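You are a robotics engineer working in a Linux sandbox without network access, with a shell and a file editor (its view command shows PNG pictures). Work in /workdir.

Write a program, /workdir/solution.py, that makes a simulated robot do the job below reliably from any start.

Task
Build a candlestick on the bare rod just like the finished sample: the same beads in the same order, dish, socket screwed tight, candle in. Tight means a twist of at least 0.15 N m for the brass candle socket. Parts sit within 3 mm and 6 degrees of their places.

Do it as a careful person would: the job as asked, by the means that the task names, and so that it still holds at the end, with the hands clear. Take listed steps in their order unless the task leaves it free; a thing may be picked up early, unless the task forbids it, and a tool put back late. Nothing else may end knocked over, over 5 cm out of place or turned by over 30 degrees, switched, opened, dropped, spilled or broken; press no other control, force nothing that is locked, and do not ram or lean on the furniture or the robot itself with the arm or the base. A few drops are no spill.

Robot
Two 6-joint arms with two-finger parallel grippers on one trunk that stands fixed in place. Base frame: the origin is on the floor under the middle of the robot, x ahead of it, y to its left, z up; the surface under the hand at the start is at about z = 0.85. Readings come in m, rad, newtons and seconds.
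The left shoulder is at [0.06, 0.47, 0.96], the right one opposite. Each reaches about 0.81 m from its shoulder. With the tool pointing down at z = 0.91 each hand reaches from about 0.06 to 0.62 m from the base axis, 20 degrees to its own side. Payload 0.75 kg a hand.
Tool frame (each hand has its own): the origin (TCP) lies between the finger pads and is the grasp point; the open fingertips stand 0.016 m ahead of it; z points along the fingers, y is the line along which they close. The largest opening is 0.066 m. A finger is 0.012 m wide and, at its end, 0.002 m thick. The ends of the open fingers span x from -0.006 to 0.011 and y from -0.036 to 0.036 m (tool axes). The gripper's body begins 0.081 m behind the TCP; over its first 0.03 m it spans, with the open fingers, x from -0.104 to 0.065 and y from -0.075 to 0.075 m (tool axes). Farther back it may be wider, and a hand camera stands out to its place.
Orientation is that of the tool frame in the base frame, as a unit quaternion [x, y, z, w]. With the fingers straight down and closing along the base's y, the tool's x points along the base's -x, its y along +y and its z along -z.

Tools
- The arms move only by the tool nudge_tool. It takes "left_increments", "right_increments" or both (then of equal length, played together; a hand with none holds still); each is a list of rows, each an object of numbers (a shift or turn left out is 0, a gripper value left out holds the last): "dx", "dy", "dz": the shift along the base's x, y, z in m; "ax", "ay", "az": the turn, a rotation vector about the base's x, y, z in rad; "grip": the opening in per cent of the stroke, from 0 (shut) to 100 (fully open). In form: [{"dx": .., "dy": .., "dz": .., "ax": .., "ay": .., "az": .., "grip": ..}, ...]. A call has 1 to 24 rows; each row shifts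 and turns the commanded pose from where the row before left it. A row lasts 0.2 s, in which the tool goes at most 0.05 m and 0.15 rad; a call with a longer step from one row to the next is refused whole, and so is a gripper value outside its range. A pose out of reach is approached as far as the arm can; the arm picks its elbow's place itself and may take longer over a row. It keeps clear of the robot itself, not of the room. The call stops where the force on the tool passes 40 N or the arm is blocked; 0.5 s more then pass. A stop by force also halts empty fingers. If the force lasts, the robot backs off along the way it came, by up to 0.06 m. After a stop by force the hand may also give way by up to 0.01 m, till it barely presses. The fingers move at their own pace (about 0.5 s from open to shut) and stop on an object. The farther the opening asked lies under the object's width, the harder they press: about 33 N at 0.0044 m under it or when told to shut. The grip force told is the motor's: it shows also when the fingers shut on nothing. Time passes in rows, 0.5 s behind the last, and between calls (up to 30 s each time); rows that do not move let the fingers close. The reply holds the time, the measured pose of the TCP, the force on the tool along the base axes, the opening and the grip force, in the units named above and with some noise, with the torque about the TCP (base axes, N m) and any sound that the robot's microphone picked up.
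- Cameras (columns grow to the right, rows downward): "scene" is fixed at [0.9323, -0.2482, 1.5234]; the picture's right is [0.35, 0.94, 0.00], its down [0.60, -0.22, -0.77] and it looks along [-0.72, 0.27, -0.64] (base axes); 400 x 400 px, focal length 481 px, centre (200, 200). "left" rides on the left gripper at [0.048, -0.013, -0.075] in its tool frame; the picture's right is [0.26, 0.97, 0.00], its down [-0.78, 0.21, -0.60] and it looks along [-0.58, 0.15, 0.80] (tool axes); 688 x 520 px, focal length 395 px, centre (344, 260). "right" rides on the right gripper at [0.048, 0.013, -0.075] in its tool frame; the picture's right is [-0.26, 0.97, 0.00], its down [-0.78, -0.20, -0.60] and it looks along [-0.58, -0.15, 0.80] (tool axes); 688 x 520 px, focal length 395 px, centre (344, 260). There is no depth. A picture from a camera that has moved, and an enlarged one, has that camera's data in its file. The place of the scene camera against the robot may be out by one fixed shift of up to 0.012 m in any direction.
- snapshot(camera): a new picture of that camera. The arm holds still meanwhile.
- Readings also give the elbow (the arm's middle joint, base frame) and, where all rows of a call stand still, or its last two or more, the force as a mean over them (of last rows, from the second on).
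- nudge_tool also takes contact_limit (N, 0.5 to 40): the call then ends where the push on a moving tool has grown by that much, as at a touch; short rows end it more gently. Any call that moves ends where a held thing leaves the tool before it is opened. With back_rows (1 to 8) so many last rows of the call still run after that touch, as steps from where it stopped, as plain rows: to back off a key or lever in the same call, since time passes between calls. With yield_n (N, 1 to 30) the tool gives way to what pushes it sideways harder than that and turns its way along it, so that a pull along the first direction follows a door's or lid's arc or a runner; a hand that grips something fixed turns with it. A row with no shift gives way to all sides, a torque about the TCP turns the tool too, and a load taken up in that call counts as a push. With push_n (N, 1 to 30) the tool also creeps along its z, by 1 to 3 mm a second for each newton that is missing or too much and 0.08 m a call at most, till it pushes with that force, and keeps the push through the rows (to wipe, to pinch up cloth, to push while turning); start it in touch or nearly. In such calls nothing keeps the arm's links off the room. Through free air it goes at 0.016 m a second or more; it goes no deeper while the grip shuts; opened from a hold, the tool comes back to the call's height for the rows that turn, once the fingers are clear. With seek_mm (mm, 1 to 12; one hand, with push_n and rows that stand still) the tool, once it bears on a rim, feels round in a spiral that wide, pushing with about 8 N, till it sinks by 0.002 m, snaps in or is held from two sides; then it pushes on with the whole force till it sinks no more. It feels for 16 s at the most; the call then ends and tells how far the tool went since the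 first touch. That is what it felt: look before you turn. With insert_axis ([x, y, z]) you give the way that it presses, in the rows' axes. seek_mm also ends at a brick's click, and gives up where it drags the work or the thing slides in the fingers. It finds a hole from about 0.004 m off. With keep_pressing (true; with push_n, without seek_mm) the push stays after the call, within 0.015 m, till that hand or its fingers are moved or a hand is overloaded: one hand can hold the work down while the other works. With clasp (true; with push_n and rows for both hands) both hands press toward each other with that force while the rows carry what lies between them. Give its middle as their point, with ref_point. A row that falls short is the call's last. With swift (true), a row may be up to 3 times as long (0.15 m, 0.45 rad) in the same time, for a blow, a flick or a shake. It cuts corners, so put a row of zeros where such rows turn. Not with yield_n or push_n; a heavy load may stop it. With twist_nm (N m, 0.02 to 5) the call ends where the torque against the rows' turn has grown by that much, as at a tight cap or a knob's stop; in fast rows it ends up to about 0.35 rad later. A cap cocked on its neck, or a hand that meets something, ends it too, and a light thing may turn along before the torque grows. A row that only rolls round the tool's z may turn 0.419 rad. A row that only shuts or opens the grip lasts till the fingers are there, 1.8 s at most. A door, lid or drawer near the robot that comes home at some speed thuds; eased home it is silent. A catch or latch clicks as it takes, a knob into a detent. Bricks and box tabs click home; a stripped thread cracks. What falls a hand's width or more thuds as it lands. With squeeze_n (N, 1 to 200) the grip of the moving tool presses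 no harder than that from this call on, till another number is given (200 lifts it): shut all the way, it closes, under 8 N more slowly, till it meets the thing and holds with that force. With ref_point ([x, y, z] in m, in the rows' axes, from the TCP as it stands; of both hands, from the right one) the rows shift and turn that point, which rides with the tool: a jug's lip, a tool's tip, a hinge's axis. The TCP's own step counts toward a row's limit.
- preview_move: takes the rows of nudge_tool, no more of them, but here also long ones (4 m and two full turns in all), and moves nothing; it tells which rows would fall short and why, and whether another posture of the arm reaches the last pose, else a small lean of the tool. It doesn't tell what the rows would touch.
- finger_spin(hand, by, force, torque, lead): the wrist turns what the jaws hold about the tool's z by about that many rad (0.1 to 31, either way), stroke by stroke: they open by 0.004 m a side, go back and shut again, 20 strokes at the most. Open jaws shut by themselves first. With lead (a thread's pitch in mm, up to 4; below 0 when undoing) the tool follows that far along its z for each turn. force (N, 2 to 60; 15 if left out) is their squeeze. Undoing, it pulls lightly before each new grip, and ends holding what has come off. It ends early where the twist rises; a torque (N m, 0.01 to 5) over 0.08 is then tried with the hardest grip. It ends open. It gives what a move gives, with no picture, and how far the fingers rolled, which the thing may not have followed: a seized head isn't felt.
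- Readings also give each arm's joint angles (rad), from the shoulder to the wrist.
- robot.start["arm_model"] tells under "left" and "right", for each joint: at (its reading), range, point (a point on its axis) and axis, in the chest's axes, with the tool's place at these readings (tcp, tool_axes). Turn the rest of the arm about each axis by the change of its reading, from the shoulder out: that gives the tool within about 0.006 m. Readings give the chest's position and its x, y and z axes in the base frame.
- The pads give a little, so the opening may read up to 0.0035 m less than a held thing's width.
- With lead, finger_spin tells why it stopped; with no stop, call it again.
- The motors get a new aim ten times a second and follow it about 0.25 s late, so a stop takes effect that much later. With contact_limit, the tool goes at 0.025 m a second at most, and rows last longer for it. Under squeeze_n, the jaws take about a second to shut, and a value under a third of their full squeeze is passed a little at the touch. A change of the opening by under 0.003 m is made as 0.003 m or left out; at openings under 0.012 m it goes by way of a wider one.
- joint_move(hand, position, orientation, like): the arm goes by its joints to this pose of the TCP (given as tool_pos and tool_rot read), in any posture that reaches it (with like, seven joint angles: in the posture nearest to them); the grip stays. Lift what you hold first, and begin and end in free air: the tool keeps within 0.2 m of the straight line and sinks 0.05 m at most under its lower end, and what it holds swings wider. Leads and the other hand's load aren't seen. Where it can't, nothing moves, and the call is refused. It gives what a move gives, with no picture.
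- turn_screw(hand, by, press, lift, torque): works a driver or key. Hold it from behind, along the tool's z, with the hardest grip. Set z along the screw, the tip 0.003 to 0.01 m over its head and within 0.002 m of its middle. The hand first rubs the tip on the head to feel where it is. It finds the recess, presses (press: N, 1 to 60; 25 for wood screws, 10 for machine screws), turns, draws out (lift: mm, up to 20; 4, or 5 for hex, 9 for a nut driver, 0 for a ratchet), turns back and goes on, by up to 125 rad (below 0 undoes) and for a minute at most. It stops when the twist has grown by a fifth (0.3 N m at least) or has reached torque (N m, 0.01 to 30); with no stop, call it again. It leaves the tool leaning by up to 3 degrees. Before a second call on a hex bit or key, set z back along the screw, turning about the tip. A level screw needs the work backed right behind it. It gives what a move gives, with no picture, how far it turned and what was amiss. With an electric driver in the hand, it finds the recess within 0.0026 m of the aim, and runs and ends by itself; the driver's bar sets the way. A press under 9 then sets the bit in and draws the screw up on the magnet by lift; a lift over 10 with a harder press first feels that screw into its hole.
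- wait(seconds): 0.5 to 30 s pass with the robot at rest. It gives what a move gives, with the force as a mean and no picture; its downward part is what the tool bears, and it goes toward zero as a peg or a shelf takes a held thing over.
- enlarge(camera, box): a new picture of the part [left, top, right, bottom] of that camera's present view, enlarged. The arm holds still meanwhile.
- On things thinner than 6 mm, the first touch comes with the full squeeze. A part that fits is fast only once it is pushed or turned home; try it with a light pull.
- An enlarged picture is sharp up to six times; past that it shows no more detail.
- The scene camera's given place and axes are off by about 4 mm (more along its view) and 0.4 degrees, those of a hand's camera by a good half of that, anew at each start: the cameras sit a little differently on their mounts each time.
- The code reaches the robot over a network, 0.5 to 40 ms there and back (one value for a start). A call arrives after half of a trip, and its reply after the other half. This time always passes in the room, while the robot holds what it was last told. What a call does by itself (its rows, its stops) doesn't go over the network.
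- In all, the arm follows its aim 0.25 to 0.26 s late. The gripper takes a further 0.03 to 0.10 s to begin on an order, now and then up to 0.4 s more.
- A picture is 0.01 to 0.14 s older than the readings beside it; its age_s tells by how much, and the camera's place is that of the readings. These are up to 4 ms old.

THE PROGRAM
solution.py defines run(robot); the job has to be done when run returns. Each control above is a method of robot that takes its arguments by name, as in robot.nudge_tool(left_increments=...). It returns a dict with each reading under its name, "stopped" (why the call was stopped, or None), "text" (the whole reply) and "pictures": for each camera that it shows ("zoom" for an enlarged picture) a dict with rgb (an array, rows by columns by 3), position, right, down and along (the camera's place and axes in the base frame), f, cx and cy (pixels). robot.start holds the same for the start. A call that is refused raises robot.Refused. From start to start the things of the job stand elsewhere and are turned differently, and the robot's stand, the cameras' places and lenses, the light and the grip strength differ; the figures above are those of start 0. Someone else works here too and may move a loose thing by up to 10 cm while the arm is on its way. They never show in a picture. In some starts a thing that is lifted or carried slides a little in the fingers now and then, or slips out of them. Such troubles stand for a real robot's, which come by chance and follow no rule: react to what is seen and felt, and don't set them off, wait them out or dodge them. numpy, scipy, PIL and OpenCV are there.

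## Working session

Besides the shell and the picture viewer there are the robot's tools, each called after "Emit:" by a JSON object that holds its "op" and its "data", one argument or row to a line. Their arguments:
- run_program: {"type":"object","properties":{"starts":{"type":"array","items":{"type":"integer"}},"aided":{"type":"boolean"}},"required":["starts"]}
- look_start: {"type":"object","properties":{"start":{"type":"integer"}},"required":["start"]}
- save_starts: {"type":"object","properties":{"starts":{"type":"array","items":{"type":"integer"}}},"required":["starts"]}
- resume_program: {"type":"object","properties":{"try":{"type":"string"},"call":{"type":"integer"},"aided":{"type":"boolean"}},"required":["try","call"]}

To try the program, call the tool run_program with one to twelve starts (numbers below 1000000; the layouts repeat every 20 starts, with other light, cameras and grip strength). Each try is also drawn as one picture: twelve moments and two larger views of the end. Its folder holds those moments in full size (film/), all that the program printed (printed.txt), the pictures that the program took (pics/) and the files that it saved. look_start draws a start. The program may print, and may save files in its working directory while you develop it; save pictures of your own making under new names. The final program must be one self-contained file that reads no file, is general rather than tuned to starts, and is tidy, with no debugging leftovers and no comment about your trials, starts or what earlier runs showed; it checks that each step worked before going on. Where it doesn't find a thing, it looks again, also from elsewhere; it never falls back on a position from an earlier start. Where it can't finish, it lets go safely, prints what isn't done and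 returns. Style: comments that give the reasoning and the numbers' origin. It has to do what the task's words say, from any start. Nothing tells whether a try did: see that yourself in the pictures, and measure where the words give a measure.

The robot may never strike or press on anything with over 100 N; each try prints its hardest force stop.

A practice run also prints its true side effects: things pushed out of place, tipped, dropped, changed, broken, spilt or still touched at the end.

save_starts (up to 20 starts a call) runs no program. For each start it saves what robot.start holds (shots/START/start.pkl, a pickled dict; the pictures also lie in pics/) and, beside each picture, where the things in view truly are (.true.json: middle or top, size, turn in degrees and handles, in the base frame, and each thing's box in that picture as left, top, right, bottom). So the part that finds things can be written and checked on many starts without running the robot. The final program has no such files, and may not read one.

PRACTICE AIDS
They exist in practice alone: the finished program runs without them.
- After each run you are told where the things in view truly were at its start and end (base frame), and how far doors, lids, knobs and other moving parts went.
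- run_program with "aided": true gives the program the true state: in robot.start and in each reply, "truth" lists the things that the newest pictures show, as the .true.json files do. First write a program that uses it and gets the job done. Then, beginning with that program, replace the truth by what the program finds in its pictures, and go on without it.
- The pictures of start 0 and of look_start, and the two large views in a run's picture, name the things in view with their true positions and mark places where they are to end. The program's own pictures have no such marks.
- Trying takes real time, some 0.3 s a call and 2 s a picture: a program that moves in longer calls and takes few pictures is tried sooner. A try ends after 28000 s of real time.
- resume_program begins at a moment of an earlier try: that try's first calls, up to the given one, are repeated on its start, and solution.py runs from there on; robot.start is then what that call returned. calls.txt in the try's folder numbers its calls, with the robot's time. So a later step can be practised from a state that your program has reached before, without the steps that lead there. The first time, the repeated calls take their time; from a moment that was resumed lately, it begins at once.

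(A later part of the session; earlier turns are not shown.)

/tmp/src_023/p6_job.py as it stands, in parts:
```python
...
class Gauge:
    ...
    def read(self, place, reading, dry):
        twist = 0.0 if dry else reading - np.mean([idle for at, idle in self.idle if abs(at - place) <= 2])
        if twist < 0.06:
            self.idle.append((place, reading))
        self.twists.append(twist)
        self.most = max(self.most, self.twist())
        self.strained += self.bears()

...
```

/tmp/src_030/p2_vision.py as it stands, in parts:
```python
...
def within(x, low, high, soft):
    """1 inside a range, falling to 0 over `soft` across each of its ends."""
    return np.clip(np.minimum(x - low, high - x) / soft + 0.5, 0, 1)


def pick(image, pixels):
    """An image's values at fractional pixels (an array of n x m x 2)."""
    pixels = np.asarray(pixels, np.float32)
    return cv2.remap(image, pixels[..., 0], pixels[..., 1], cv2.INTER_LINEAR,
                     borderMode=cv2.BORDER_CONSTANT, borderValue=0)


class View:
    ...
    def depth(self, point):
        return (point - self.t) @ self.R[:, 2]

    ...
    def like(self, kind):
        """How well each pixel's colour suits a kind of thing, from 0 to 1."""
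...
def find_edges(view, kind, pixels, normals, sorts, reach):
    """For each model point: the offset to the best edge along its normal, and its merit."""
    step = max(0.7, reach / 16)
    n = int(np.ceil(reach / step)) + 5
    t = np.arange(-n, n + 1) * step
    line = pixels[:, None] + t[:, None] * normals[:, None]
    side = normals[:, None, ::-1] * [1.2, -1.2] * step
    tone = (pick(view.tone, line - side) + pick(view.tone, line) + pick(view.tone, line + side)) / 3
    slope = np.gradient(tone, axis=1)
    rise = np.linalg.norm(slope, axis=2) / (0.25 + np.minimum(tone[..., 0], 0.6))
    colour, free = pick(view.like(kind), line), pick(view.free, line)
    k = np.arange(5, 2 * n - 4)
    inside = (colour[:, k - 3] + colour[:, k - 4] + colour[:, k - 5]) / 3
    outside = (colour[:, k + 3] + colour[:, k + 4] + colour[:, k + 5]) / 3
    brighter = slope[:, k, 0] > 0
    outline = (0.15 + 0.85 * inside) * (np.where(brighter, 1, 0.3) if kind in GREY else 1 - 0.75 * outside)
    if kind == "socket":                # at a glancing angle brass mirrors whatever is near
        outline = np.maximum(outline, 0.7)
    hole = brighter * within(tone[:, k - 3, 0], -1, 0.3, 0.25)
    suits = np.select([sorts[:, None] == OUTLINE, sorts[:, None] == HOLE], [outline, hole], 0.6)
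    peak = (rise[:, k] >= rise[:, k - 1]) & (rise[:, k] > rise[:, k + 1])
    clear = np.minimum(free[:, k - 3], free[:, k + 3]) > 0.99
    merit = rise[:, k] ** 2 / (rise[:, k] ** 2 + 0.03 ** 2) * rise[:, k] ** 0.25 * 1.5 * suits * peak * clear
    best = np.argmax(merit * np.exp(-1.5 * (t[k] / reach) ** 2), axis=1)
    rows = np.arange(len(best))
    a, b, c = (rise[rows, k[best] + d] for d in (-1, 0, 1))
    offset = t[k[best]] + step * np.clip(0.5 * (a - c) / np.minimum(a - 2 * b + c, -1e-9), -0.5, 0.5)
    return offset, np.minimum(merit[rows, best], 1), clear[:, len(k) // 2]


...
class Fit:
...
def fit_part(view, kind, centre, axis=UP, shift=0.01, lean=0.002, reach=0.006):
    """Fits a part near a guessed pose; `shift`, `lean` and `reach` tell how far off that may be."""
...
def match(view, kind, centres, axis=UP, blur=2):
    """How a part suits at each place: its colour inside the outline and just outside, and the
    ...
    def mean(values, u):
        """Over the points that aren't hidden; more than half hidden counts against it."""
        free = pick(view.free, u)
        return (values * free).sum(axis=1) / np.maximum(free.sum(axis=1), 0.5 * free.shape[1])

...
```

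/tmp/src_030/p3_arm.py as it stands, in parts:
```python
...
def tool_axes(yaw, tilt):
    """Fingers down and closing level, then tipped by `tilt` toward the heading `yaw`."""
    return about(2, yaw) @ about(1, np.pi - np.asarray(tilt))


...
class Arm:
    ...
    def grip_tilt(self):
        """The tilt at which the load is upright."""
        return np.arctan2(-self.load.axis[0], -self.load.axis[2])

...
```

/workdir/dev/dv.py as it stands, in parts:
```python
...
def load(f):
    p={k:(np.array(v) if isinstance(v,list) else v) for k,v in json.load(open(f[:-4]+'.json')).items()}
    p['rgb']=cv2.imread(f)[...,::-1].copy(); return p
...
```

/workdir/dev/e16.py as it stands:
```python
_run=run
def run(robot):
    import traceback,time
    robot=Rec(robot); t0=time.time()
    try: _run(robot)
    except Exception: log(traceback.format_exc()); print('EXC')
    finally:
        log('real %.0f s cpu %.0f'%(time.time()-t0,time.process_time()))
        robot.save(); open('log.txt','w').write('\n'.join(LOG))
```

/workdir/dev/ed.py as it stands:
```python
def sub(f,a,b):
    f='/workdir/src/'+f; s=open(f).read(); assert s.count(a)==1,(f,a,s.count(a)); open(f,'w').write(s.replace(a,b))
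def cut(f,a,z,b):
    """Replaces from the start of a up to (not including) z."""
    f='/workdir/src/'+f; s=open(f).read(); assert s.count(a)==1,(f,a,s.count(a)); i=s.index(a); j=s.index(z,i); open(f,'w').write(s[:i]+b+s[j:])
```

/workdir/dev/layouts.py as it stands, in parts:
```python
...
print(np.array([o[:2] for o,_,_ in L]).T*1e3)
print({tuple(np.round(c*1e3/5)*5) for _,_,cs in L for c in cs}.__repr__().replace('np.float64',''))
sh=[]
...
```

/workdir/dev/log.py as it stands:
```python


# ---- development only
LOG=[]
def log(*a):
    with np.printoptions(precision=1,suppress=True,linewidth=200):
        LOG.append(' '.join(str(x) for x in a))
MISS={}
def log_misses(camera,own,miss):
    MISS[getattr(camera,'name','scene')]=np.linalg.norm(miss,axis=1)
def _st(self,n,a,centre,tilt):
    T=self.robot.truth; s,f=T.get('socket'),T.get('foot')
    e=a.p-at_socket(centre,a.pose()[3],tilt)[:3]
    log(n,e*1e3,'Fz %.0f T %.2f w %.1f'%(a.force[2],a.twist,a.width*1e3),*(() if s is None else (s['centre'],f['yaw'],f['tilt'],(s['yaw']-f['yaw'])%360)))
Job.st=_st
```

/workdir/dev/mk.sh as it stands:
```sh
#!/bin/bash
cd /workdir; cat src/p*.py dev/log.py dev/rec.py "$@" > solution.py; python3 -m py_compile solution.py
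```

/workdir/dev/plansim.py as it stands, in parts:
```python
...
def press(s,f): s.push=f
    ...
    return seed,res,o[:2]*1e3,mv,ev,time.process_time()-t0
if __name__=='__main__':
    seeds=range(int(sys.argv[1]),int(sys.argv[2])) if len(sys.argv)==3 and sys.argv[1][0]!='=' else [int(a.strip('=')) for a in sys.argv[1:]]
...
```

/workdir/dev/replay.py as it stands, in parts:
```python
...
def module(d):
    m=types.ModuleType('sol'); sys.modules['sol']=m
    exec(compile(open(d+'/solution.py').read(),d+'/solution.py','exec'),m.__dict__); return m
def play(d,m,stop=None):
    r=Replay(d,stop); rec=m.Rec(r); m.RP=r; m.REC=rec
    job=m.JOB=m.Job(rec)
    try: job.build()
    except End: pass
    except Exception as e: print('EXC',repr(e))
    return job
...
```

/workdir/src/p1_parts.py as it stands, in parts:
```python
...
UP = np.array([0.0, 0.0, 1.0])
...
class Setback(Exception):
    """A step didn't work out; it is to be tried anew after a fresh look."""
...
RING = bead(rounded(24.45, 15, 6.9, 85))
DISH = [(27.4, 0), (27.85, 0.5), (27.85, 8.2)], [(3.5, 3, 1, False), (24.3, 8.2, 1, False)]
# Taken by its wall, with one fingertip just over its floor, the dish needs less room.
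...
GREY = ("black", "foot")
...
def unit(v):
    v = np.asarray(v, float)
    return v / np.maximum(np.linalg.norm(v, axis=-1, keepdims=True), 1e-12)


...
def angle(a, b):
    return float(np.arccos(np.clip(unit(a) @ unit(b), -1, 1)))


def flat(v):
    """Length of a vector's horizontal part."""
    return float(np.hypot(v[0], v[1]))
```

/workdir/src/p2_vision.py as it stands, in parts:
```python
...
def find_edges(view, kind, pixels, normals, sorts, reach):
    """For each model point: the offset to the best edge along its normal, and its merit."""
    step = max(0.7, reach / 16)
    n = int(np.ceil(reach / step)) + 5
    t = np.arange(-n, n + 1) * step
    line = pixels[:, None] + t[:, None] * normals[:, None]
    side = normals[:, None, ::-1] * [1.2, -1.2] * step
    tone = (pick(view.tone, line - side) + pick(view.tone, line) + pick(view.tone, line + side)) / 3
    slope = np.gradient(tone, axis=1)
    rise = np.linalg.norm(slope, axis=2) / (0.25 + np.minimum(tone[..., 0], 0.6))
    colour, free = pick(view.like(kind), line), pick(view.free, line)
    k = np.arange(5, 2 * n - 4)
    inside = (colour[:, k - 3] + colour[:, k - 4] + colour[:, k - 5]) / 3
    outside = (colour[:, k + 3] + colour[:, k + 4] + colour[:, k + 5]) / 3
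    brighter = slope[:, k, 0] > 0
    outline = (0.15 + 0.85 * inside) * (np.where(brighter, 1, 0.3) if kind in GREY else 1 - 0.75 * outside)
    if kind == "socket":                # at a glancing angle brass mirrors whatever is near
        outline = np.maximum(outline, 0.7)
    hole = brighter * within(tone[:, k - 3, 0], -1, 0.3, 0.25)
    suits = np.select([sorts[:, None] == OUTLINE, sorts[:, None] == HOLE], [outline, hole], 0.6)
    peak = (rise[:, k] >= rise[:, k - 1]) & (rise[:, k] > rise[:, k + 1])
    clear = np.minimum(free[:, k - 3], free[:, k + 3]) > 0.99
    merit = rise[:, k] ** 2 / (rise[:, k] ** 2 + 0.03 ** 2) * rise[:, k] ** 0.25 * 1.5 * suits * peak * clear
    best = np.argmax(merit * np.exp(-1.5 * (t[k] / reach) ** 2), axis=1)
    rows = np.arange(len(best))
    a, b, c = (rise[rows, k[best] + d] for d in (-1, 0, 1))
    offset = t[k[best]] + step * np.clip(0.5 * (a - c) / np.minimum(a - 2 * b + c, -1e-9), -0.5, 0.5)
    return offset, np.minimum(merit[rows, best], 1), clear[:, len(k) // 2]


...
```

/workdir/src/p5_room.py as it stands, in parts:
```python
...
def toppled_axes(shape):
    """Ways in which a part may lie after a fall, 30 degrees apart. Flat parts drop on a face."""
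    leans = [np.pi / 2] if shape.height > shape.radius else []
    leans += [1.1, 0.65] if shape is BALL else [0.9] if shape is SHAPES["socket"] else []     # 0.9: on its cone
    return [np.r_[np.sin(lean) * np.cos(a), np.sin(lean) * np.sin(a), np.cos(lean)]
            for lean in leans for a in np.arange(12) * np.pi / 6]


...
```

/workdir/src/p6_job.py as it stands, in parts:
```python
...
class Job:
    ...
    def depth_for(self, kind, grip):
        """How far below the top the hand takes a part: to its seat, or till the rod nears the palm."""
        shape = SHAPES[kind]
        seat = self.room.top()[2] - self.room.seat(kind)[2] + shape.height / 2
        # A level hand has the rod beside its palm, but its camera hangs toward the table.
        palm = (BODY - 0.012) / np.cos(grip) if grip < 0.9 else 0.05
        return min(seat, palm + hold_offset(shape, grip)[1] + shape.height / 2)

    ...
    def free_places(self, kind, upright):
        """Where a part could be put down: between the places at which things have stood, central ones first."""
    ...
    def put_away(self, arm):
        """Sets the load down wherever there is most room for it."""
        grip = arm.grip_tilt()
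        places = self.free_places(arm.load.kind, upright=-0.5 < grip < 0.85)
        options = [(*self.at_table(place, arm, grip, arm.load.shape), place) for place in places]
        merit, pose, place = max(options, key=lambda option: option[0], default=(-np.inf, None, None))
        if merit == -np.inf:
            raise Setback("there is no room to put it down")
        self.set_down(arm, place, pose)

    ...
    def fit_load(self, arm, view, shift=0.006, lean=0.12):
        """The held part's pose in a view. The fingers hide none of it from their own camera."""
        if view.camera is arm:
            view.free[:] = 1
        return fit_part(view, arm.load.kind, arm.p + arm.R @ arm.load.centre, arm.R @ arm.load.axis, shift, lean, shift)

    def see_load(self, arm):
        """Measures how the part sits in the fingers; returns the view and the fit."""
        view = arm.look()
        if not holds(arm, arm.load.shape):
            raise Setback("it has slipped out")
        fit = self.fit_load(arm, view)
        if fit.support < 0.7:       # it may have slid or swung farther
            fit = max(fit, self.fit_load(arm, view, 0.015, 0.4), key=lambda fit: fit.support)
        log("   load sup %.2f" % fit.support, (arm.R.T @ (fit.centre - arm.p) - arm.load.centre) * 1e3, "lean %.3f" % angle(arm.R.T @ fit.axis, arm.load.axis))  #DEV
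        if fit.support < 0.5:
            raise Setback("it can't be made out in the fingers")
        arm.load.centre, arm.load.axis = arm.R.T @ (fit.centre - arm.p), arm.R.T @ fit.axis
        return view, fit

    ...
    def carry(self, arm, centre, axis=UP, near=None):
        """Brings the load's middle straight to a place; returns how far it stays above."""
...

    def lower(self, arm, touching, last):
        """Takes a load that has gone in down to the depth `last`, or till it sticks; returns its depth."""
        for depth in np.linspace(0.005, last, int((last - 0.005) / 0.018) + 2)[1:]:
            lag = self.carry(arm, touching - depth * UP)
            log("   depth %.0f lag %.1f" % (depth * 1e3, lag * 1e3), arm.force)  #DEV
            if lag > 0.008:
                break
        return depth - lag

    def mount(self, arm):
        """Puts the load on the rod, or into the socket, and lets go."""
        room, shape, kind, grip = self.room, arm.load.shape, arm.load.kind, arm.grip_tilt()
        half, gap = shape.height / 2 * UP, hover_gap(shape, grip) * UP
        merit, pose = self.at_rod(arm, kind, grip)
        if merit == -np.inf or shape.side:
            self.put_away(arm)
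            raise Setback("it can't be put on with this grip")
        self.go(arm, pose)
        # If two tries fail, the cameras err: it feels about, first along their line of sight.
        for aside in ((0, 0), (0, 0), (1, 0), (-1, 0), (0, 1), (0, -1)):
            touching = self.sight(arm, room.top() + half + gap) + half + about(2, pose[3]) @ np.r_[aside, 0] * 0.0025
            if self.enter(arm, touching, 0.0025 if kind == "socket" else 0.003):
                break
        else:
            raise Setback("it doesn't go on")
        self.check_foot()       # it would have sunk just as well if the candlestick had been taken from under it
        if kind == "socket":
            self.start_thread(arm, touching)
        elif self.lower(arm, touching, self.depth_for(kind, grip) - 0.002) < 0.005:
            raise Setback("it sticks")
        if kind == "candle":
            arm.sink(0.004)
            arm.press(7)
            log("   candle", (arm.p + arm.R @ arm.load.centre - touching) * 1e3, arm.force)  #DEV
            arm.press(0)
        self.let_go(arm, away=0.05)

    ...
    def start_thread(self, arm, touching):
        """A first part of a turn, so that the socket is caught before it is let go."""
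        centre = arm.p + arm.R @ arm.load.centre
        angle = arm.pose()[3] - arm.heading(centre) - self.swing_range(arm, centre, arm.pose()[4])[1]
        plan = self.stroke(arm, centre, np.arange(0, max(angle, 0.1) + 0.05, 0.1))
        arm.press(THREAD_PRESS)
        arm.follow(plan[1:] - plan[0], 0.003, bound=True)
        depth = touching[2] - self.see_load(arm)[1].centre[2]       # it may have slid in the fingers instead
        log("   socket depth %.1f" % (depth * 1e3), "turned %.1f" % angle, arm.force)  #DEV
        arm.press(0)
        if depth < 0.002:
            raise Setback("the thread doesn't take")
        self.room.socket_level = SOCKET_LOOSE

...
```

View /workdir/dev/m.png

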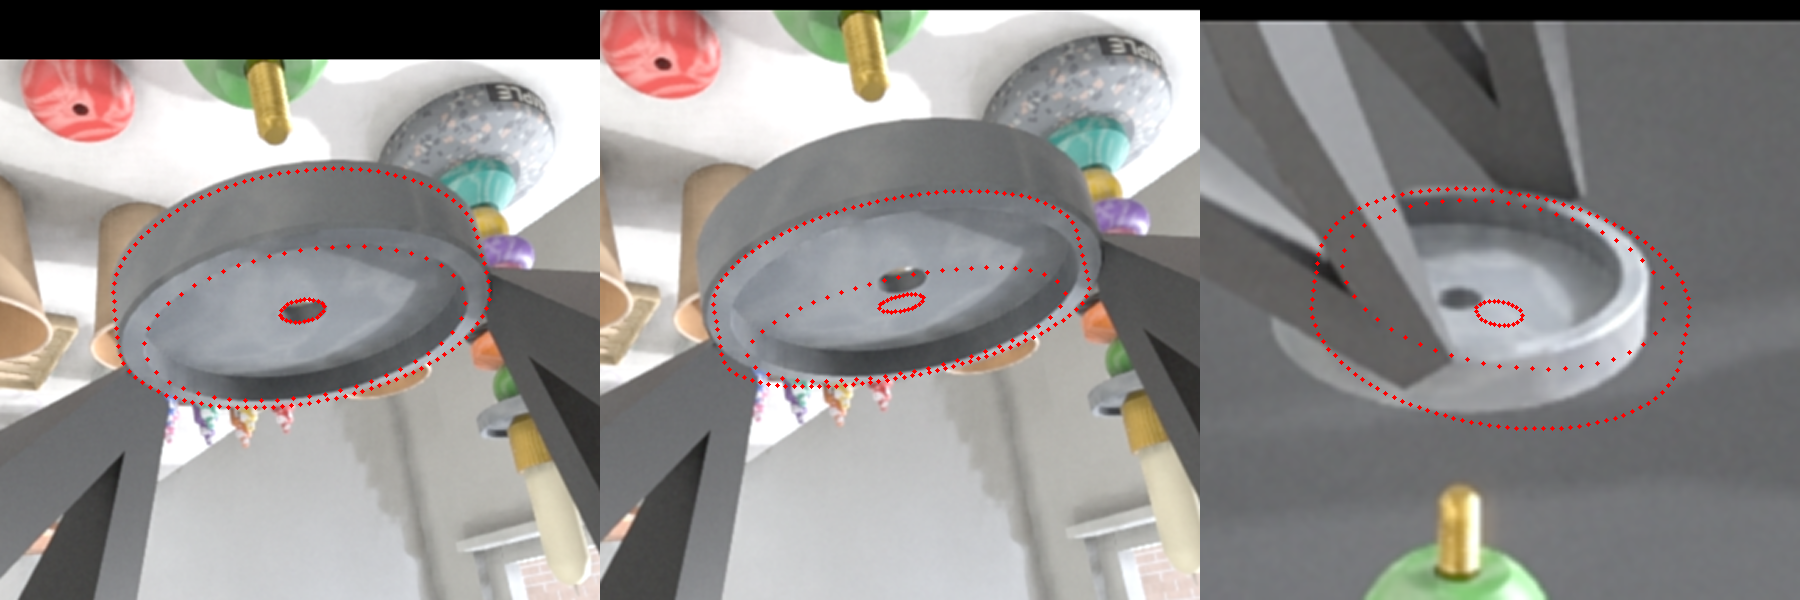

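```bash
cd /workdir && cat > dev/loads.py <<'E'
import glob,re,sys,collections
import numpy as np
D=collections.defaultdict(list)
for d in sorted(glob.glob('/workdir/runs/0[23]*_*')):
    if int(d.split('/')[-1][:3])<int(sys.argv[1]): continue
    try: L=open(d+'/log.txt').read().split('\n')
    except Exception: continue
    k=None
    for i,l in enumerate(L):
        m=re.match(r'pick (\w+)',l)
        if m: k=m[1]
        m=re.match(r'   load sup ([\d.]+) \[(.*)\] lean ([\d.]+)',l)
        if m:
            sc=re.match(r'   part sup ([\d.]+) seen ([\d.]+)',L[i+2]) if L[i+1].startswith('   part') else None
            D[k].append((float(m[1]),np.linalg.norm(np.array(m[2].split(),float)),float(m[3]),float(sc[1]) if sc else np.nan,float(sc[2]) if sc else np.nan,d.split('/')[-1]))
for k,v in D.items():
    a=np.array([x[:5] for x in v]); print(k,len(v),'sup',np.percentile(a[:,0],[0,5,25,50]).round(2),'off',np.percentile(a[:,1],[50,95,100]).round(1),'lean',np.percentile(a[:,2],[50,95,100]).round(2),'scene',np.nanpercentile(a[:,3],[0,5,25,50]).round(2))
    for x in v:
        if x[0]<.75 or x[1]>5 or x[2]>.12: print('     ',*[round(y,2) if not isinstance(y,str) else y for y in x])
E
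python3 dev/loads.py 25
```

```text
teal 39 sup [0.94 0.95 0.96 0.97] off [0.8 2.  2.7] lean [0.01 0.02 0.03] scene [0.33 0.98 1.   1.  ]
yellow 39 sup [0.75 0.81 0.96 0.97] off [0.8 2.5 3.2] lean [0.01 0.05 0.09] scene [0.   0.74 0.98 1.  ]
purple 29 sup [0.95 0.95 0.96 0.98] off [1.  2.1 3.3] lean [0.02 0.06 0.12] scene [0.9  0.98 1.   1.  ]
      0.96 3.32 0.12 0.9 0.09 034_start8747
pink 37 sup [0.86 0.87 0.91 0.95] off [ 0.9  2.3 13.7] lean [0.02 0.03 0.05] scene [0.88 0.96 1.   1.  ]
      0.87 13.67 0.05 1.0 0.54 028_start13
black 29 sup [0.78 0.81 0.85 0.89] off [0.6 2.  2.3] lean [0.01 0.02 0.03] scene [0.65 0.69 0.79 0.87]
orange 29 sup [0.93 0.95 0.97 0.98] off [0.7 1.7 3.4] lean [0.02 0.03 0.04] scene [0.   0.97 1.   1.  ]
green 42 sup [0.74 0.78 0.88 0.94] off [0.9 3.  4.5] lean [0.02 0.09 0.12] scene [0.   0.87 1.   1.  ]
      0.74 2.06 0.02 0.79 0.57 027_start13
dish 29 sup [0.71 0.91 0.96 0.97] off [1.3 3.  8.1] lean [0.01 0.05 0.13] scene [0.22 0.54 0.65 0.74]
      0.71 8.11 0.13 0.22 0.55 037_start43
socket 79 sup [0.64 0.7  0.91 0.95] off [0.6 4.4 9.6] lean [0.03 0.09 0.48] scene [0.   0.   0.92 0.97]
      0.64 4.39 0.28 0.53 0.48 028_start16
      0.68 4.77 0.21 nan nan 028_start16
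      0.71 0.14 0.03 0.0 0.0 028_start16
      0.68 0.54 0.09 0.0 0.0 028_start16
      0.7 0.51 0.06 0.0 0.0 028_start16
      0.95 9.63 0.48 nan nan 028_start16
      0.67 4.7 0.13 nan nan 028_start7
      0.95 5.17 0.02 nan nan 037_start48
candle 39 sup [0.77 0.83 0.89 0.91] off [0.8 2.  9.5] lean [0.01 0.03 0.03] scene [0.38 0.94 0.98 1.  ]
      0.92 9.46 0.0 0.98 0.47 027_start13
```

```bash
cd /workdir && mkdir -p /tmp/dish && cat > dev/k14.py <<'E'
exec(open('/workdir/dev/replay.py').read().split("if __name__")[0])
import io,contextlib
name=sys.argv[1]; d='/workdir/runs/'+name; m=module(d)
fp=m.fit_part; S={}
def f(view,kind,centre,axis=m.UP,*a,**k):
    fit=fp(view,kind,centre,axis,*a,**k); t=m.REC.truth.get('dish')
    if kind=='dish' and t and np.linalg.norm(centre-t['centre'])<.02 and view.camera.calibrated and fit.seen>.4 and view.f/view.depth(centre)>900:
        where=sys._getframe(1).f_code.co_name
        if where in('search','fit_load','shows_seated') and m.RP.file not in S:
            S[m.RP.file]=dict(run=name,file=m.RP.file,where=where,f=view.f,centre=view.centre,t=view.t,R=view.R,rgb=view.rgb.astype(np.float16),free=view.free.astype(np.uint8),start=np.array(centre),axis=np.array(axis),args=a,fit=(fit.centre.copy(),fit.axis.copy(),fit.support,fit.seen),truth=t)
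    return fit
m.fit_part=f
with contextlib.redirect_stdout(io.StringIO()): play(d,m)
pickle.dump(list(S.values()),open('/tmp/dish/%s.pkl'%name,'wb')); print(name,len(S),end='; ')
E
ls -d runs/02[5-9]_* runs/034_* runs/036_* runs/037_* | xargs -n1 basename | OMP_NUM_THREADS=1 timeout 560 xargs -P2 -n1 python3 dev/k14.py 2>&1 | tail -5; du -sh /tmp/dish
```

```text
025_start4 6; 025_start18 6; 025_start9 6; 025_start6 6; 026_start1 7; 026_start12 6; 026_start15 5; 026_start18 6; 026_start3 7; 026_start4 6; 027_start13 1; 027_start0 5; 027_start9 1; 027_start5 2; 028_start13 1; 028_start0 3; 028_start7 2; 028_start9 1; 028_start16 2; 029_start18 8; 029_start25 7; 029_start22 8; 029_start3 7; 029_start4 6; 029_start6 6; 034_start20010 6; 034_start403 1; 034_start49 0; 034_start56 1; 034_start8747 5; 036_start18 8; 036_start56 5; 036_start49 12; 037_start42 8; 037_start41 6; 037_start43 6; 037_start44 8; 037_start45 8; 037_start46 6; 037_start47 3; 037_start48 8; 037_start49 6; 037_start56 4; 477M	/tmp/dish
```

```bash
cd /workdir && cat > dev/k15.py <<'E'
import sys,glob,pickle,types,collections,re
import numpy as np,cv2
np.set_printoptions(precision=2,suppress=True,linewidth=220)
def build(subs=()):
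    s=''.join(open(f).read() for f in sorted(glob.glob('/workdir/src/p[012]*.py')))
    for a,b in subs: assert s.count(a)==1,a; s=s.replace(a,b)
    m=types.ModuleType('x'); exec(s,m.__dict__); return m
def view(m,d):
    v=object.__new__(m.View); v.t,v.R,v.f,v.centre=d['t'],d['R'],d['f'],d['centre']; v.rgb=d['rgb'].astype(np.float32); v.size=np.array(v.rgb.shape[1::-1])
    v.hsv=cv2.cvtColor(v.rgb,cv2.COLOR_RGB2HSV); v.tone=cv2.transform(v.rgb,np.float32([[.33,.33,.33],[1.3,-1.3,0],[0,1.3,-1.3]])); v.free=d['free'].astype(np.float32); v.likeness={}; return v
def data():
    for f in sorted(glob.glob('/tmp/dish/*.pkl')):
        yield from pickle.load(open(f,'rb'))
RIM=('[(3.5, 3, 1, False), (24.3, 8.2, 1, False)]','[(3.5, 3, 1, False), (24.3, 8.2, 1, False), (27.85, 8.2, 0, False)]')
L='    hole = brighter * within('
def rule(code): return (L,'    if kind == "dish":\n'+code+'\n'+L)
GREYIN='''        grey = pick(view.like("foot"), line)
        gi = (grey[:, k - 3] + grey[:, k - 4] + grey[:, k - 5]) / 3
        go = (grey[:, k + 3] + grey[:, k + 4] + grey[:, k + 5]) / 3
'''
V={'old':(),'rim':(RIM,),'max.5':(rule('        outline = np.maximum(outline, 0.5)'),),'rim+max.5':(RIM,rule('        outline = np.maximum(outline, 0.5)')),
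   'rim+max.7':(RIM,rule('        outline = np.maximum(outline, 0.7)')),
   'rim+grey':(RIM,rule(GREYIN+'        outline = (0.15 + 0.85 * np.maximum(gi, inside)) * (1 - 0.75 * np.maximum(outside, 0.6 * go))')),
   'rim+out':(RIM,rule('        outline = (0.5 + 0.5 * inside) * (1 - 0.75 * outside)'))}
if __name__=='__main__':
    M={k:build(v) for k,v in V.items()}; rng=np.random.default_rng(0); R=[]
    for d in data():
        if d['where']=='shows_seated' and d['fit'][2]<.5: continue
        held=d['where']=='fit_load'; out={}
        c,a=(d['start'],d['axis']) if held or d['fit'][2]<.88 else d['fit'][:2]
        st=[(c+rng.normal(size=3)*[.002,.002,.001*held]*(i>0),M['old'].unit(a+rng.normal(size=3)*.04*held*(i>0))) for i in range(5)]
        for k,m in M.items():
            v=view(m,d); out[k]=[(f.centre,f.axis,f.support,f.hole) for f in (m.fit_part(v,'dish',*s,*d['args']) for s in st)]
        R.append(({k:d[k] for k in d if k not in('rgb','free')},out))
    pickle.dump(R,open('/tmp/dishres.pkl','wb'))
E
cat > dev/k16.py <<'E'
import pickle,collections,numpy as np
np.set_printoptions(precision=2,suppress=True,linewidth=220)
R=pickle.load(open('/tmp/dishres.pkl','rb')); T=collections.defaultdict(lambda:collections.defaultdict(list))
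for d,out in R:
    al=[f for v in out.values() for f in v]; ray=(d['start']-d['t'])/np.linalg.norm(d['start']-d['t']); zoom='zoom' in d['file']
    def dist(a,b):
        e=a[0]-b[0]; return np.linalg.norm(e-ray*(e@ray)*(1 if zoom else .5))
    ref=max(al,key=lambda f:sum(g[2]**4*(dist(f,g)<.0007) for g in al))
    g=d['where']+('-zoom' if zoom else '-hand')
    for k,v in out.items(): T[g][k]+=[(dist(f,ref)<.001,f[2],dist(f,ref)*1e3) for f in v]
    if '037_start43' in d['file'] and d['where']=='fit_load': print(d['file'][-13:],ref[0]*1e3,{k:[round(f[2],2) for f in v] for k,v in out.items()})
for g in T:
    print(g,len(T[g]['old'])//5)
    for k,v in T[g].items():
        v=np.array(v); ok=v[:,0]>0; print('   %-10s ok %.2f'%(k,ok.mean()),'sup ok',np.percentile(v[ok,1],[2,10,50]),'sup bad',np.percentile(v[~ok,1],[50,90,100]) if (~ok).any() else '','err',np.percentile(v[:,2],[50,90,99]))
E
OMP_NUM_THREADS=1 timeout 560 python3 dev/k15.py && python3 dev/k16.py | sed 's/np.float64//g'
```

```text
372_right.png [ 390.56  -99.42 1062.65] {'old': [(0.54), (0.55), (0.57), (0.54), (0.53)], 'rim': [(0.48), (0.48), (0.47), (0.49), (0.48)], 'max.5': [(0.96), (0.95), (0.95), (0.96), (0.96)], 'rim+max.5': [(0.96), (0.96), (0.96), (0.95), (0.96)], 'rim+max.7': [(0.96), (0.96), (0.96), (0.96), (0.96)], 'rim+grey': [(0.95), (0.95), (0.95), (0.95), (0.96)], 'rim+out': [(0.96), (0.96), (0.96), (0.96), (0.96)]}
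/373_zoom.png [ 391.93  -95.36 1062.33] {'old': [(0.23), (0.15), (0.24), (0.24), (0.13)], 'rim': [(0.23), (0.15), (0.22), (0.24), (0.16)], 'max.5': [(0.25), (0.13), (0.27), (0.27), (0.15)], 'rim+max.5': [(0.23), (0.15), (0.29), (0.27), (0.19)], 'rim+max.7': [(0.27), (0.13), (0.32), (0.26), (0.18)], 'rim+grey': [(0.23), (0.15), (0.25), (0.23), (0.15)], 'rim+out': [(0.23), (0.15), (0.29), (0.23), (0.17)]}
search-hand 125
   old        ok 0.89 sup ok [0.6  0.66 0.96] sup bad [0.72 0.99 0.99] err [0.01 1.18 6.  ]
   rim        ok 0.92 sup ok [0.58 0.82 0.97] sup bad [0.54 0.96 1.  ] err [0.05 0.69 6.79]
   max.5      ok 0.91 sup ok [0.61 0.89 0.98] sup bad [0.52 0.88 0.99] err [0.06 0.66 3.91]
   rim+max.5  ok 0.91 sup ok [0.61 0.89 0.98] sup bad [0.49 0.81 0.89] err [0.08 0.67 4.12]
   rim+max.7  ok 0.88 sup ok [0.63 0.91 0.98] sup bad [0.55 0.86 0.93] err [0.15 2.37 4.66]
   rim+grey   ok 0.93 sup ok [0.6  0.86 0.98] sup bad [0.49 0.63 0.81] err [0.08 0.62 6.85]
   rim+out    ok 0.95 sup ok [0.61 0.88 0.98] sup bad [0.5  0.86 0.87] err [0.09 0.57 6.38]
fit_load-hand 29
   old        ok 1.00 sup ok [0.55 0.93 0.97] sup bad  err [0.01 0.04 0.49]
   rim        ok 1.00 sup ok [0.48 0.91 0.96] sup bad  err [0.02 0.07 0.84]
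   max.5      ok 0.99 sup ok [0.93 0.95 0.97] sup bad [0.58 0.62 0.63] err [0.02 0.08 2.18]
   rim+max.5  ok 0.99 sup ok [0.92 0.95 0.97] sup bad [0.58 0.62 0.64] err [0.02 0.09 2.16]
   rim+max.7  ok 0.98 sup ok [0.83 0.94 0.97] sup bad [0.69 0.72 0.73] err [0.02 0.1  3.44]
   rim+grey   ok 0.99 sup ok [0.92 0.94 0.97] sup bad [0.37 0.37 0.37] err [0.03 0.1  0.36]
   rim+out    ok 0.99 sup ok [0.92 0.95 0.97] sup bad [0.52 0.52 0.52] err [0.02 0.08 0.33]
fit_load-zoom 25
   old        ok 0.74 sup ok [0.47 0.54 0.68] sup bad [0.35 0.59 0.7 ] err [0.32 3.8  6.33]
   rim        ok 0.72 sup ok [0.47 0.54 0.66] sup bad [0.34 0.57 0.61] err [0.32 3.66 6.33]
   max.5      ok 0.64 sup ok [0.52 0.62 0.96] sup bad [0.57 0.97 1.  ] err [0.43 3.63 6.12]
   rim+max.5  ok 0.62 sup ok [0.58 0.62 0.92] sup bad [0.54 0.97 1.  ] err [0.41 3.62 6.14]
   rim+max.7  ok 0.59 sup ok [0.6  0.68 0.99] sup bad [0.63 0.99 1.  ] err [0.47 3.64 6.1 ]
   rim+grey   ok 0.73 sup ok [0.58 0.7  0.93] sup bad [0.42 0.63 0.92] err [0.42 3.61 6.17]
   rim+out    ok 0.72 sup ok [0.54 0.6  0.83] sup bad [0.47 0.64 0.77] err [0.38 3.59 6.32]
shows_seated-hand 27
   old        ok 0.98 sup ok [0.78 0.88 0.97] sup bad [0.85 0.91 0.93] err [0.06 0.3  1.3 ]
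   rim        ok 0.98 sup ok [0.62 0.86 0.96] sup bad [0.55 0.84 0.91] err [0.07 0.34 1.13]
   max.5      ok 1.00 sup ok [0.85 0.9  0.97] sup bad  err [0.06 0.22 0.59]
   rim+max.5  ok 1.00 sup ok [0.86 0.89 0.97] sup bad  err [0.06 0.22 0.56]
   rim+max.7  ok 0.98 sup ok [0.86 0.88 0.97] sup bad [0.89 0.91 0.92] err [0.06 0.26 1.33]
   rim+grey   ok 1.00 sup ok [0.87 0.89 0.96] sup bad  err [0.07 0.23 0.52]
   rim+out    ok 1.00 sup ok [0.86 0.89 0.97] sup bad  err [0.06 0.21 0.51]
search-zoom 16
   old        ok 0.93 sup ok [0.83 0.85 0.94] sup bad [0.42 0.46 0.49] err [0.   0.   3.98]
   rim        ok 0.91 sup ok [0.84 0.9  0.96] sup bad [0.43 0.45 0.47] err [0.04 0.12 3.99]
   max.5      ok 0.85 sup ok [0.87 0.9  0.95] sup bad [0.58 0.64 0.65] err [0.04 3.01 3.71]
   rim+max.5  ok 0.84 sup ok [0.88 0.94 0.97] sup bad [0.56 0.63 0.65] err [0.09 3.15 3.7 ]
   rim+max.7  ok 0.79 sup ok [0.88 0.92 0.98] sup bad [0.59 0.65 0.69] err [0.14 3.42 3.7 ]
   rim+grey   ok 0.90 sup ok [0.66 0.72 0.95] sup bad [0.59 0.6  0.61] err [0.05 0.41 3.98]
   rim+out    ok 0.91 sup ok [0.89 0.92 0.98] sup bad [0.59 0.65 0.69] err [0.07 0.15 3.99]
```

```bash
cd /workdir && python3 - <<'E'
exec(open('dev/ed.py').read())
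sub('p1_parts.py','''DISH = [(27.4, 0), (27.85, 0.5), (27.85, 8.2)], [(3.5, 3, 1, False), (24.3, 8.2, 1, False)]''',
'''DISH = [(27.4, 0), (27.85, 0.5), (27.85, 8.2)], [(3.5, 3, 1, False), (24.3, 8.2, 1, False), (27.85, 8.2, 0, False)]''')
sub('p2_vision.py','''    outline = (0.15 + 0.85 * inside) * (np.where(brighter, 1, 0.3) if kind in GREY else 1 - 0.75 * outside)
''','''    anyhow = 0.5 if kind == "dish" else 0.15        # lit from the table, the dish's wall loses its faint colour
    outline = (anyhow + (1 - anyhow) * inside) * (np.where(brighter, 1, 0.3) if kind in GREY else 1 - 0.75 * outside)
''')
sub('p6_job.py','''        if fit.support < 0.7:       # it may have slid or swung farther
            fit = max(fit, self.fit_load(arm, view, 0.015, 0.4), key=lambda fit: fit.support)
''','''        if fit.support < 0.7:       # it may have slid or swung farther, but a wide search also suits by chance
            wide = self.fit_load(arm, view, 0.015, 0.4)
            fit = wide if wide.support > fit.support + 0.2 else fit
''')
sub('p6_job.py','''        grip = arm.grip_tilt()
        places = self.free_places(arm.load.kind, upright''','''        if not toppled_axes(arm.load.shape):        # the table rights a flat part that has swung in the fingers
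            arm.load.axis = tool_axes(0, np.clip(arm.grip_tilt(), -0.3, 0.8)).T @ UP
        grip = arm.grip_tilt()
        places = self.free_places(arm.load.kind, upright''')
cut('p6_job.py','''    def lower(self, arm, touching, last):''','''    def mount(self, arm):''','''    def lower(self, arm, touching, last):
        """Takes a load that has gone in down to the depth `last`, or till it sticks."""
        for depth in np.linspace(0.005, last, int((last - 0.005) / 0.018) + 2)[1:]:
            lag = self.carry(arm, touching - depth * UP)
            log("   depth %.0f lag %.1f" % (depth * 1e3, lag * 1e3), arm.force)  #DEV
            if lag > 0.008:
                break

    def confirm_on(self, arm, touching, depth):
        """Looks whether the load is that deep: caught on the top, it slides or swings in the fingers instead."""
        fit = self.see_load(arm)[1]
        log("   on sup %.2f" % fit.support, (fit.centre - touching) * 1e3, "lean %.3f" % angle(fit.axis, UP))  #DEV
        if fit.centre[2] > touching[2] - depth or flat(fit.centre - touching) > 0.012 or angle(fit.axis, UP) > 0.3:
            raise Setback("it hasn't gone on")

''')
sub('p6_job.py','''        elif self.lower(arm, touching, self.depth_for(kind, grip) - 0.002) < 0.005:
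            raise Setback("it sticks")
''','''        else:
            self.lower(arm, touching, self.depth_for(kind, grip) - 0.002)
            self.confirm_on(arm, touching, 0.005)
''')
sub('p6_job.py','''        depth = touching[2] - self.see_load(arm)[1].centre[2]       # it may have slid in the fingers instead
        log("   socket depth %.1f" % (depth * 1e3), "turned %.1f" % angle, arm.force)  #DEV
        arm.press(0)
        if depth < 0.002:
            raise Setback("the thread doesn't take")
''','''        self.confirm_on(arm, touching, 0.002)
        arm.press(0)
''')
E
grep -h "socket depth" runs/0{29,34,37}*/log.txt | cut -c1-32 | tr '\n' ' '; grep -h -B1 "socket depth" runs/0{29,34,37}*/log.txt | grep "load sup" | cut -c9-60 | tr '\n' ';'; awk 'length>120' src/*.py | grep -v "#DEV"
```

```text
   socket depth 4.0 turned 1.2 [    socket depth 4.7 turned 0.9 [    socket depth 4.6 turned 1.1 [    socket depth 5.0 turned 1.2 [    socket depth 4.5 turned 1.4 [    socket depth 4.5 turned 1.7 [    socket depth 4.3 turned 1.2 [    socket depth 5.3 turned 1.3 [    socket depth 3.6 turned 0.4 [    socket depth 5.2 turned 0.9 [    socket depth 4.4 turned 1.4 [    socket depth 4.5 turned 1.1 [    socket depth 4.6 turned 1.7 [    socket depth 4.6 turned 1.3 [    socket depth 4.5 turned 1.2 [    socket depth 3.5 turned 1.4 [    socket depth 5.1 turned 1.3 [ sup 0.95 [-0.5  0.1 -0.4] lean 0.004;sup 0.93 [-0.1  0.2  0.1] lean 0.016;sup 0.96 [-0.2  0.1 -0.3] lean 0.015;sup 0.97 [-0.2  0.1 -0.8] lean 0.027;sup 0.96 [-0.1  0.  -0. ] lean 0.005;sup 0.93 [ 0.2  0.  -0.3] lean 0.020;sup 0.95 [ 0.  -0.1 -0.1] lean 0.022;sup 0.95 [ 0.1  0.2 -0.2] lean 0.024;sup 0.95 [ 0.4  0.1 -0.7] lean 0.017;sup 0.93 [-0.2  0.1  0.2] lean 0.007;sup 0.96 [-0.1  0.1 -0.5] lean 0.031;sup 0.94 [-0.1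  0.1 -0.4] lean 0.025;sup 0.90 [ 0.   0.  -0.3] lean 0.013;sup 0.96 [-0.2  0.   0.2] lean 0.015;sup 0.95 [-3.9  0.1 -3.4] lean 0.024;sup 0.96 [-0.   0.  -0.2] lean 0.009;sup 0.92 [-0.1  0.1 -0.1] lean 0.021;
```

```bash
cd /workdir && sed -n '/DONE dish/,/DONE socket/p' runs/037_start48/log.txt | cut -c1-175 | head -75
```

```text
DONE dish 351 440.4
pick socket right yaw 1.37 tilt 0.60 [ 371.1 -223.4  865. ] (array([-0.1, -0.1,  0. ]), np.float64(0.78)) 3 miss 1.28
   width 27.2 of 27.5 [ 0.9 -0.2 -0.4]
   load sup 1.00 [ 0.3 -0.  -0.4] lean 0.034
   part sup 1.00 seen 1.00 top sup 0.97 seen 1.00 [ 1.1 -0.5  0.5] [0.9 0.9 1.1] d [-0.8 -0.2 28.4]
   part sup 0.91 seen 0.39 top sup 0.97 seen 0.89 [ 0.8 -0.   0.5] [3.8 1.9 4. ] d [-0.7  0.  29. ]
   top [ 1.1 -0.6  0.4]
   lined up [-0.1 -1.2  6.8]
   enter 0 [2.3 0.2 0.3]
   enter 1 [2.5 0.9 0.2]
   enter 2 [ 2.8  1.3 -0.3]
   enter 3 [-0.1 -0.4 -7. ]
   load sup 0.95 [-3.9  0.1 -3.4] lean 0.024
   socket depth 4.5 turned 1.2 [-3.  -7.8  0.1]
   seated sup 0.99 seen 1.00 inside 0.96 [ 1.1  0.1 -0.5] lean 0.008
steady left merit 1.37 swing 0.64
   touch [ 0.3 -0.9  2. ] [-0.2  0.3  1.2]
   pressed [-0.8  0.5 -0. ] [ 0.7  0.8 23.7]
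    [ -41.5   16.2 -165. ] Fz 24 T -0.25 w 50.0 [0.405, -0.033, 1.039] -95.0 0 266.0
screw right tilt 0.45 1.1 -1.1
  socket sup 0.98 seen 1.00 [ 0.7  0.5 -0.4] [ 407.   -34.8 1038.4]
  twist/Fz 6 5 6 0 3 7 7 | 3 3 2 -3 -3 -2 -4 sure 0.000 
  end [-1.4  0.1 -0.8] Fz -4 T 0.07 w 48.0 [0.405, -0.032, 1.039] -95.0 0 266.0
  socket sup 0.98 seen 1.00 [-0.5  0.  -0.2] [ 406.5  -34.8 1038.2]
  twist/Fz 6 3 -2 -4 6 5 6 | 7 7 6 -9 1 1 -0 sure 0.008 
  end [ 0.1 -1.  -0.1] Fz -0 T 0.13 w 26.5 [0.405, -0.034, 1.038] -97.0 0 141.0
  socket sup 0.96 seen 1.00 [-0.5 -0.  -0.5] [ 406.4  -35.7 1037.7]
  twist/Fz -2 1 5 2 -2 -0 1 | 8 7 6 5 2 0 2 sure -0.026 
  end [ 0.4 -0.4 -1.3] Fz 2 T 0.10 w 26.5 [0.405, -0.034, 1.038] -97.0 0 16.0
  socket sup 0.99 seen 1.00 [-0.5  0.4 -0.4] [ 406.4  -35.7 1037.4]
  twist/Fz 2 1 1 2 0 -1 -0 | 7 8 6 3 2 2 1 sure -0.024 
  end [ 1.  -0.6 -1.1] Fz 1 T 0.09 w 26.3 [0.405, -0.034, 1.037] -97.0 0 249.0
  socket sup 1.00 seen 1.00 [-0.9  0.2 -0.1] [ 406.2  -36.  1037.3]
  twist/Fz 3 -1 -0 2 4 -3 1 | 8 6 5 1 1 1 -0 sure -0.022 
  end [-0.1 -0.3 -1.5] Fz -0 T 0.10 w 26.5 [0.405, -0.034, 1.037] -97.0 0 123.0
  socket sup 0.99 seen 1.00 [-0.4  0.1 -0.7] [ 405.9  -36.2 1036.6]
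  twist/Fz -1 3 2 -1 -1 -2 -1 | 7 6 6 3 2 1 0 sure -0.031 
  end [-0.1 -0.5  2.2] Fz 0 T 0.08 w 26.6 [0.404, -0.034, 1.037] -97.0 0 357.0
  socket sup 0.98 seen 1.00 [-0.3  0.   0. ] [ 405.7  -36.2 1036.7]
  twist/Fz 5 -1 6 -3 2 0 3 | 6 6 5 1 0 -0 -2 sure -0.014 
  end [-0.1 -1.7 -0.4] Fz -2 T 0.11 w 26.5 [0.404, -0.035, 1.036] -98.0 0 231.0
  socket sup 0.95 seen 1.00 [-0.8  0.5 -0.4] [ 405.2  -37.5 1036.3]
  twist/Fz 6 1 1 -0 2 -1 -1 | 7 6 7 2 0 1 0 sure -0.018 
  end [-0.6 -1.3 -1.9] Fz 0 T 0.08 w 26.5 [0.403, -0.036, 1.036] -99.0 0 106.0
  socket sup 0.96 seen 1.00 [-0.5  0.8 -0.3] [ 404.9  -38.1 1035.9]
  twist/Fz 2 0 0 -6 2 -2 -1 | 7 6 6 2 1 2 0 sure -0.038 
  end [ 0.9 -1.1 -1. ] Fz 0 T 0.07 w 26.5 [0.403, -0.036, 1.036] -99.0 0 339.0
  socket sup 0.97 seen 1.00 [-0.6  0.3 -0.6] [ 404.5  -38.7 1035.4]
  twist/Fz 3 3 -1 -2 2 2 1 | 7 7 6 4 2 2 2 sure -0.020 
  end [ 0.7 -1.1 -1.2] Fz 2 T 0.09 w 26.5 [0.403, -0.037, 1.035] -99.0 0 214.0
  socket sup 0.98 seen 1.00 [-0.8  0.4 -0.4] [ 404.1  -39.  1035. ]
  twist/Fz 0 -1 0 -1 -3 0 -1 | 7 6 6 2 1 1 0 sure -0.040 
  end [ 1.5 -0.9 -0.8] Fz 0 T 0.07 w 26.3 [0.403, -0.037, 1.035] -99.0 0 87.0
  socket sup 0.96 seen 1.00 [-1.  -0.  -0.2] [ 404.3  -39.3 1034.8]
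  twist/Fz 5 -4 0 -1 -1 1 4 | 7 7 6 2 2 1 0 sure -0.025 
  end [-0.1 -0.7  0.5] Fz 0 T 0.12 w 26.5 [0.403, -0.037, 1.035] -99.0 0 321.0
  socket sup 0.96 seen 1.00 [-0.7  0.2 -0.5] [ 404.1  -39.6 1034.3]
  twist/Fz 1 -2 -1 -3 2 1 -1 | 7 7 6 0 1 1 0 sure -0.035 
  end [ 1.1 -0.5 -0.8] Fz 0 T 0.07 w 26.3 [0.403, -0.037, 1.034] -100.0 0 195.0
  socket sup 0.96 seen 1.00 [-0.6  0.3 -0.3] [ 404.2  -39.7 1034. ]
  twist/Fz 2 -1 1 -5 -2 -1 1 | 7 6 6 2 0 1 0 sure -0.038 
  end [-0.4 -0.4  0.7] Fz 0 T 0.09 w 26.5 [0.403, -0.038, 1.034] -100.0 0 69.0
  socket sup 0.97 seen 1.00 [-0.2  0.1 -0.3] [ 404.1  -39.9 1033.7]
  twist/Fz -1 1 3 -5 3 0 -1 | 8 6 7 2 2 1 -1 sure -0.033 
  end [ 0.2 -0.5 -0.2] Fz -1 T 0.07 w 26.5 [0.402, -0.038, 1.034] -100.0 0 305.0
  socket sup 0.95 seen 1.00 [-0.8  0.1 -0.6] [ 403.6  -40.2 1033.1]
  twist/Fz 3 1 2 1 4 0 1 | 7 5 6 -5 0 0 -0 sure -0.016 
  end [ 0.4 -0.7 -0.3] Fz -0 T 0.09 w 26.5 [0.402, -0.038, 1.033] -100.0 0 180.0
  socket sup 0.96 seen 1.00 [-0.7 -0.3 -0.1] [ 403.6  -40.3 1033.1]
  twist/Fz 2 -0 1 -2 0 -3 1 | 7 7 7 -3 2 2 -1 sure -0.032 
  end [-0.  -1.1  0.2] Fz -1 T 0.09 w 26.5 [0.402, -0.039, 1.033] -100.0 0 53.0
  socket sup 0.96 seen 1.00 [-0.5  0.1 -0.4] [ 403.8  -40.9 1032.6]
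  twist/Fz 1 3 6 4 10 | 7 6 5 3 1 sure 0.021 
  end [-1.  -1.3  0.5] Fz 1 T 0.16 w 26.5 [0.402, -0.039, 1.033] -101.0 0 327.0
  socket sup 0.97 seen 1.00 [ 0.2  0.1 -0.1] [ 403.7  -41.3 1032.5]
```

```bash
cd /workdir && dev/mk.sh dev/e16.py
```

```text
(no output)
```

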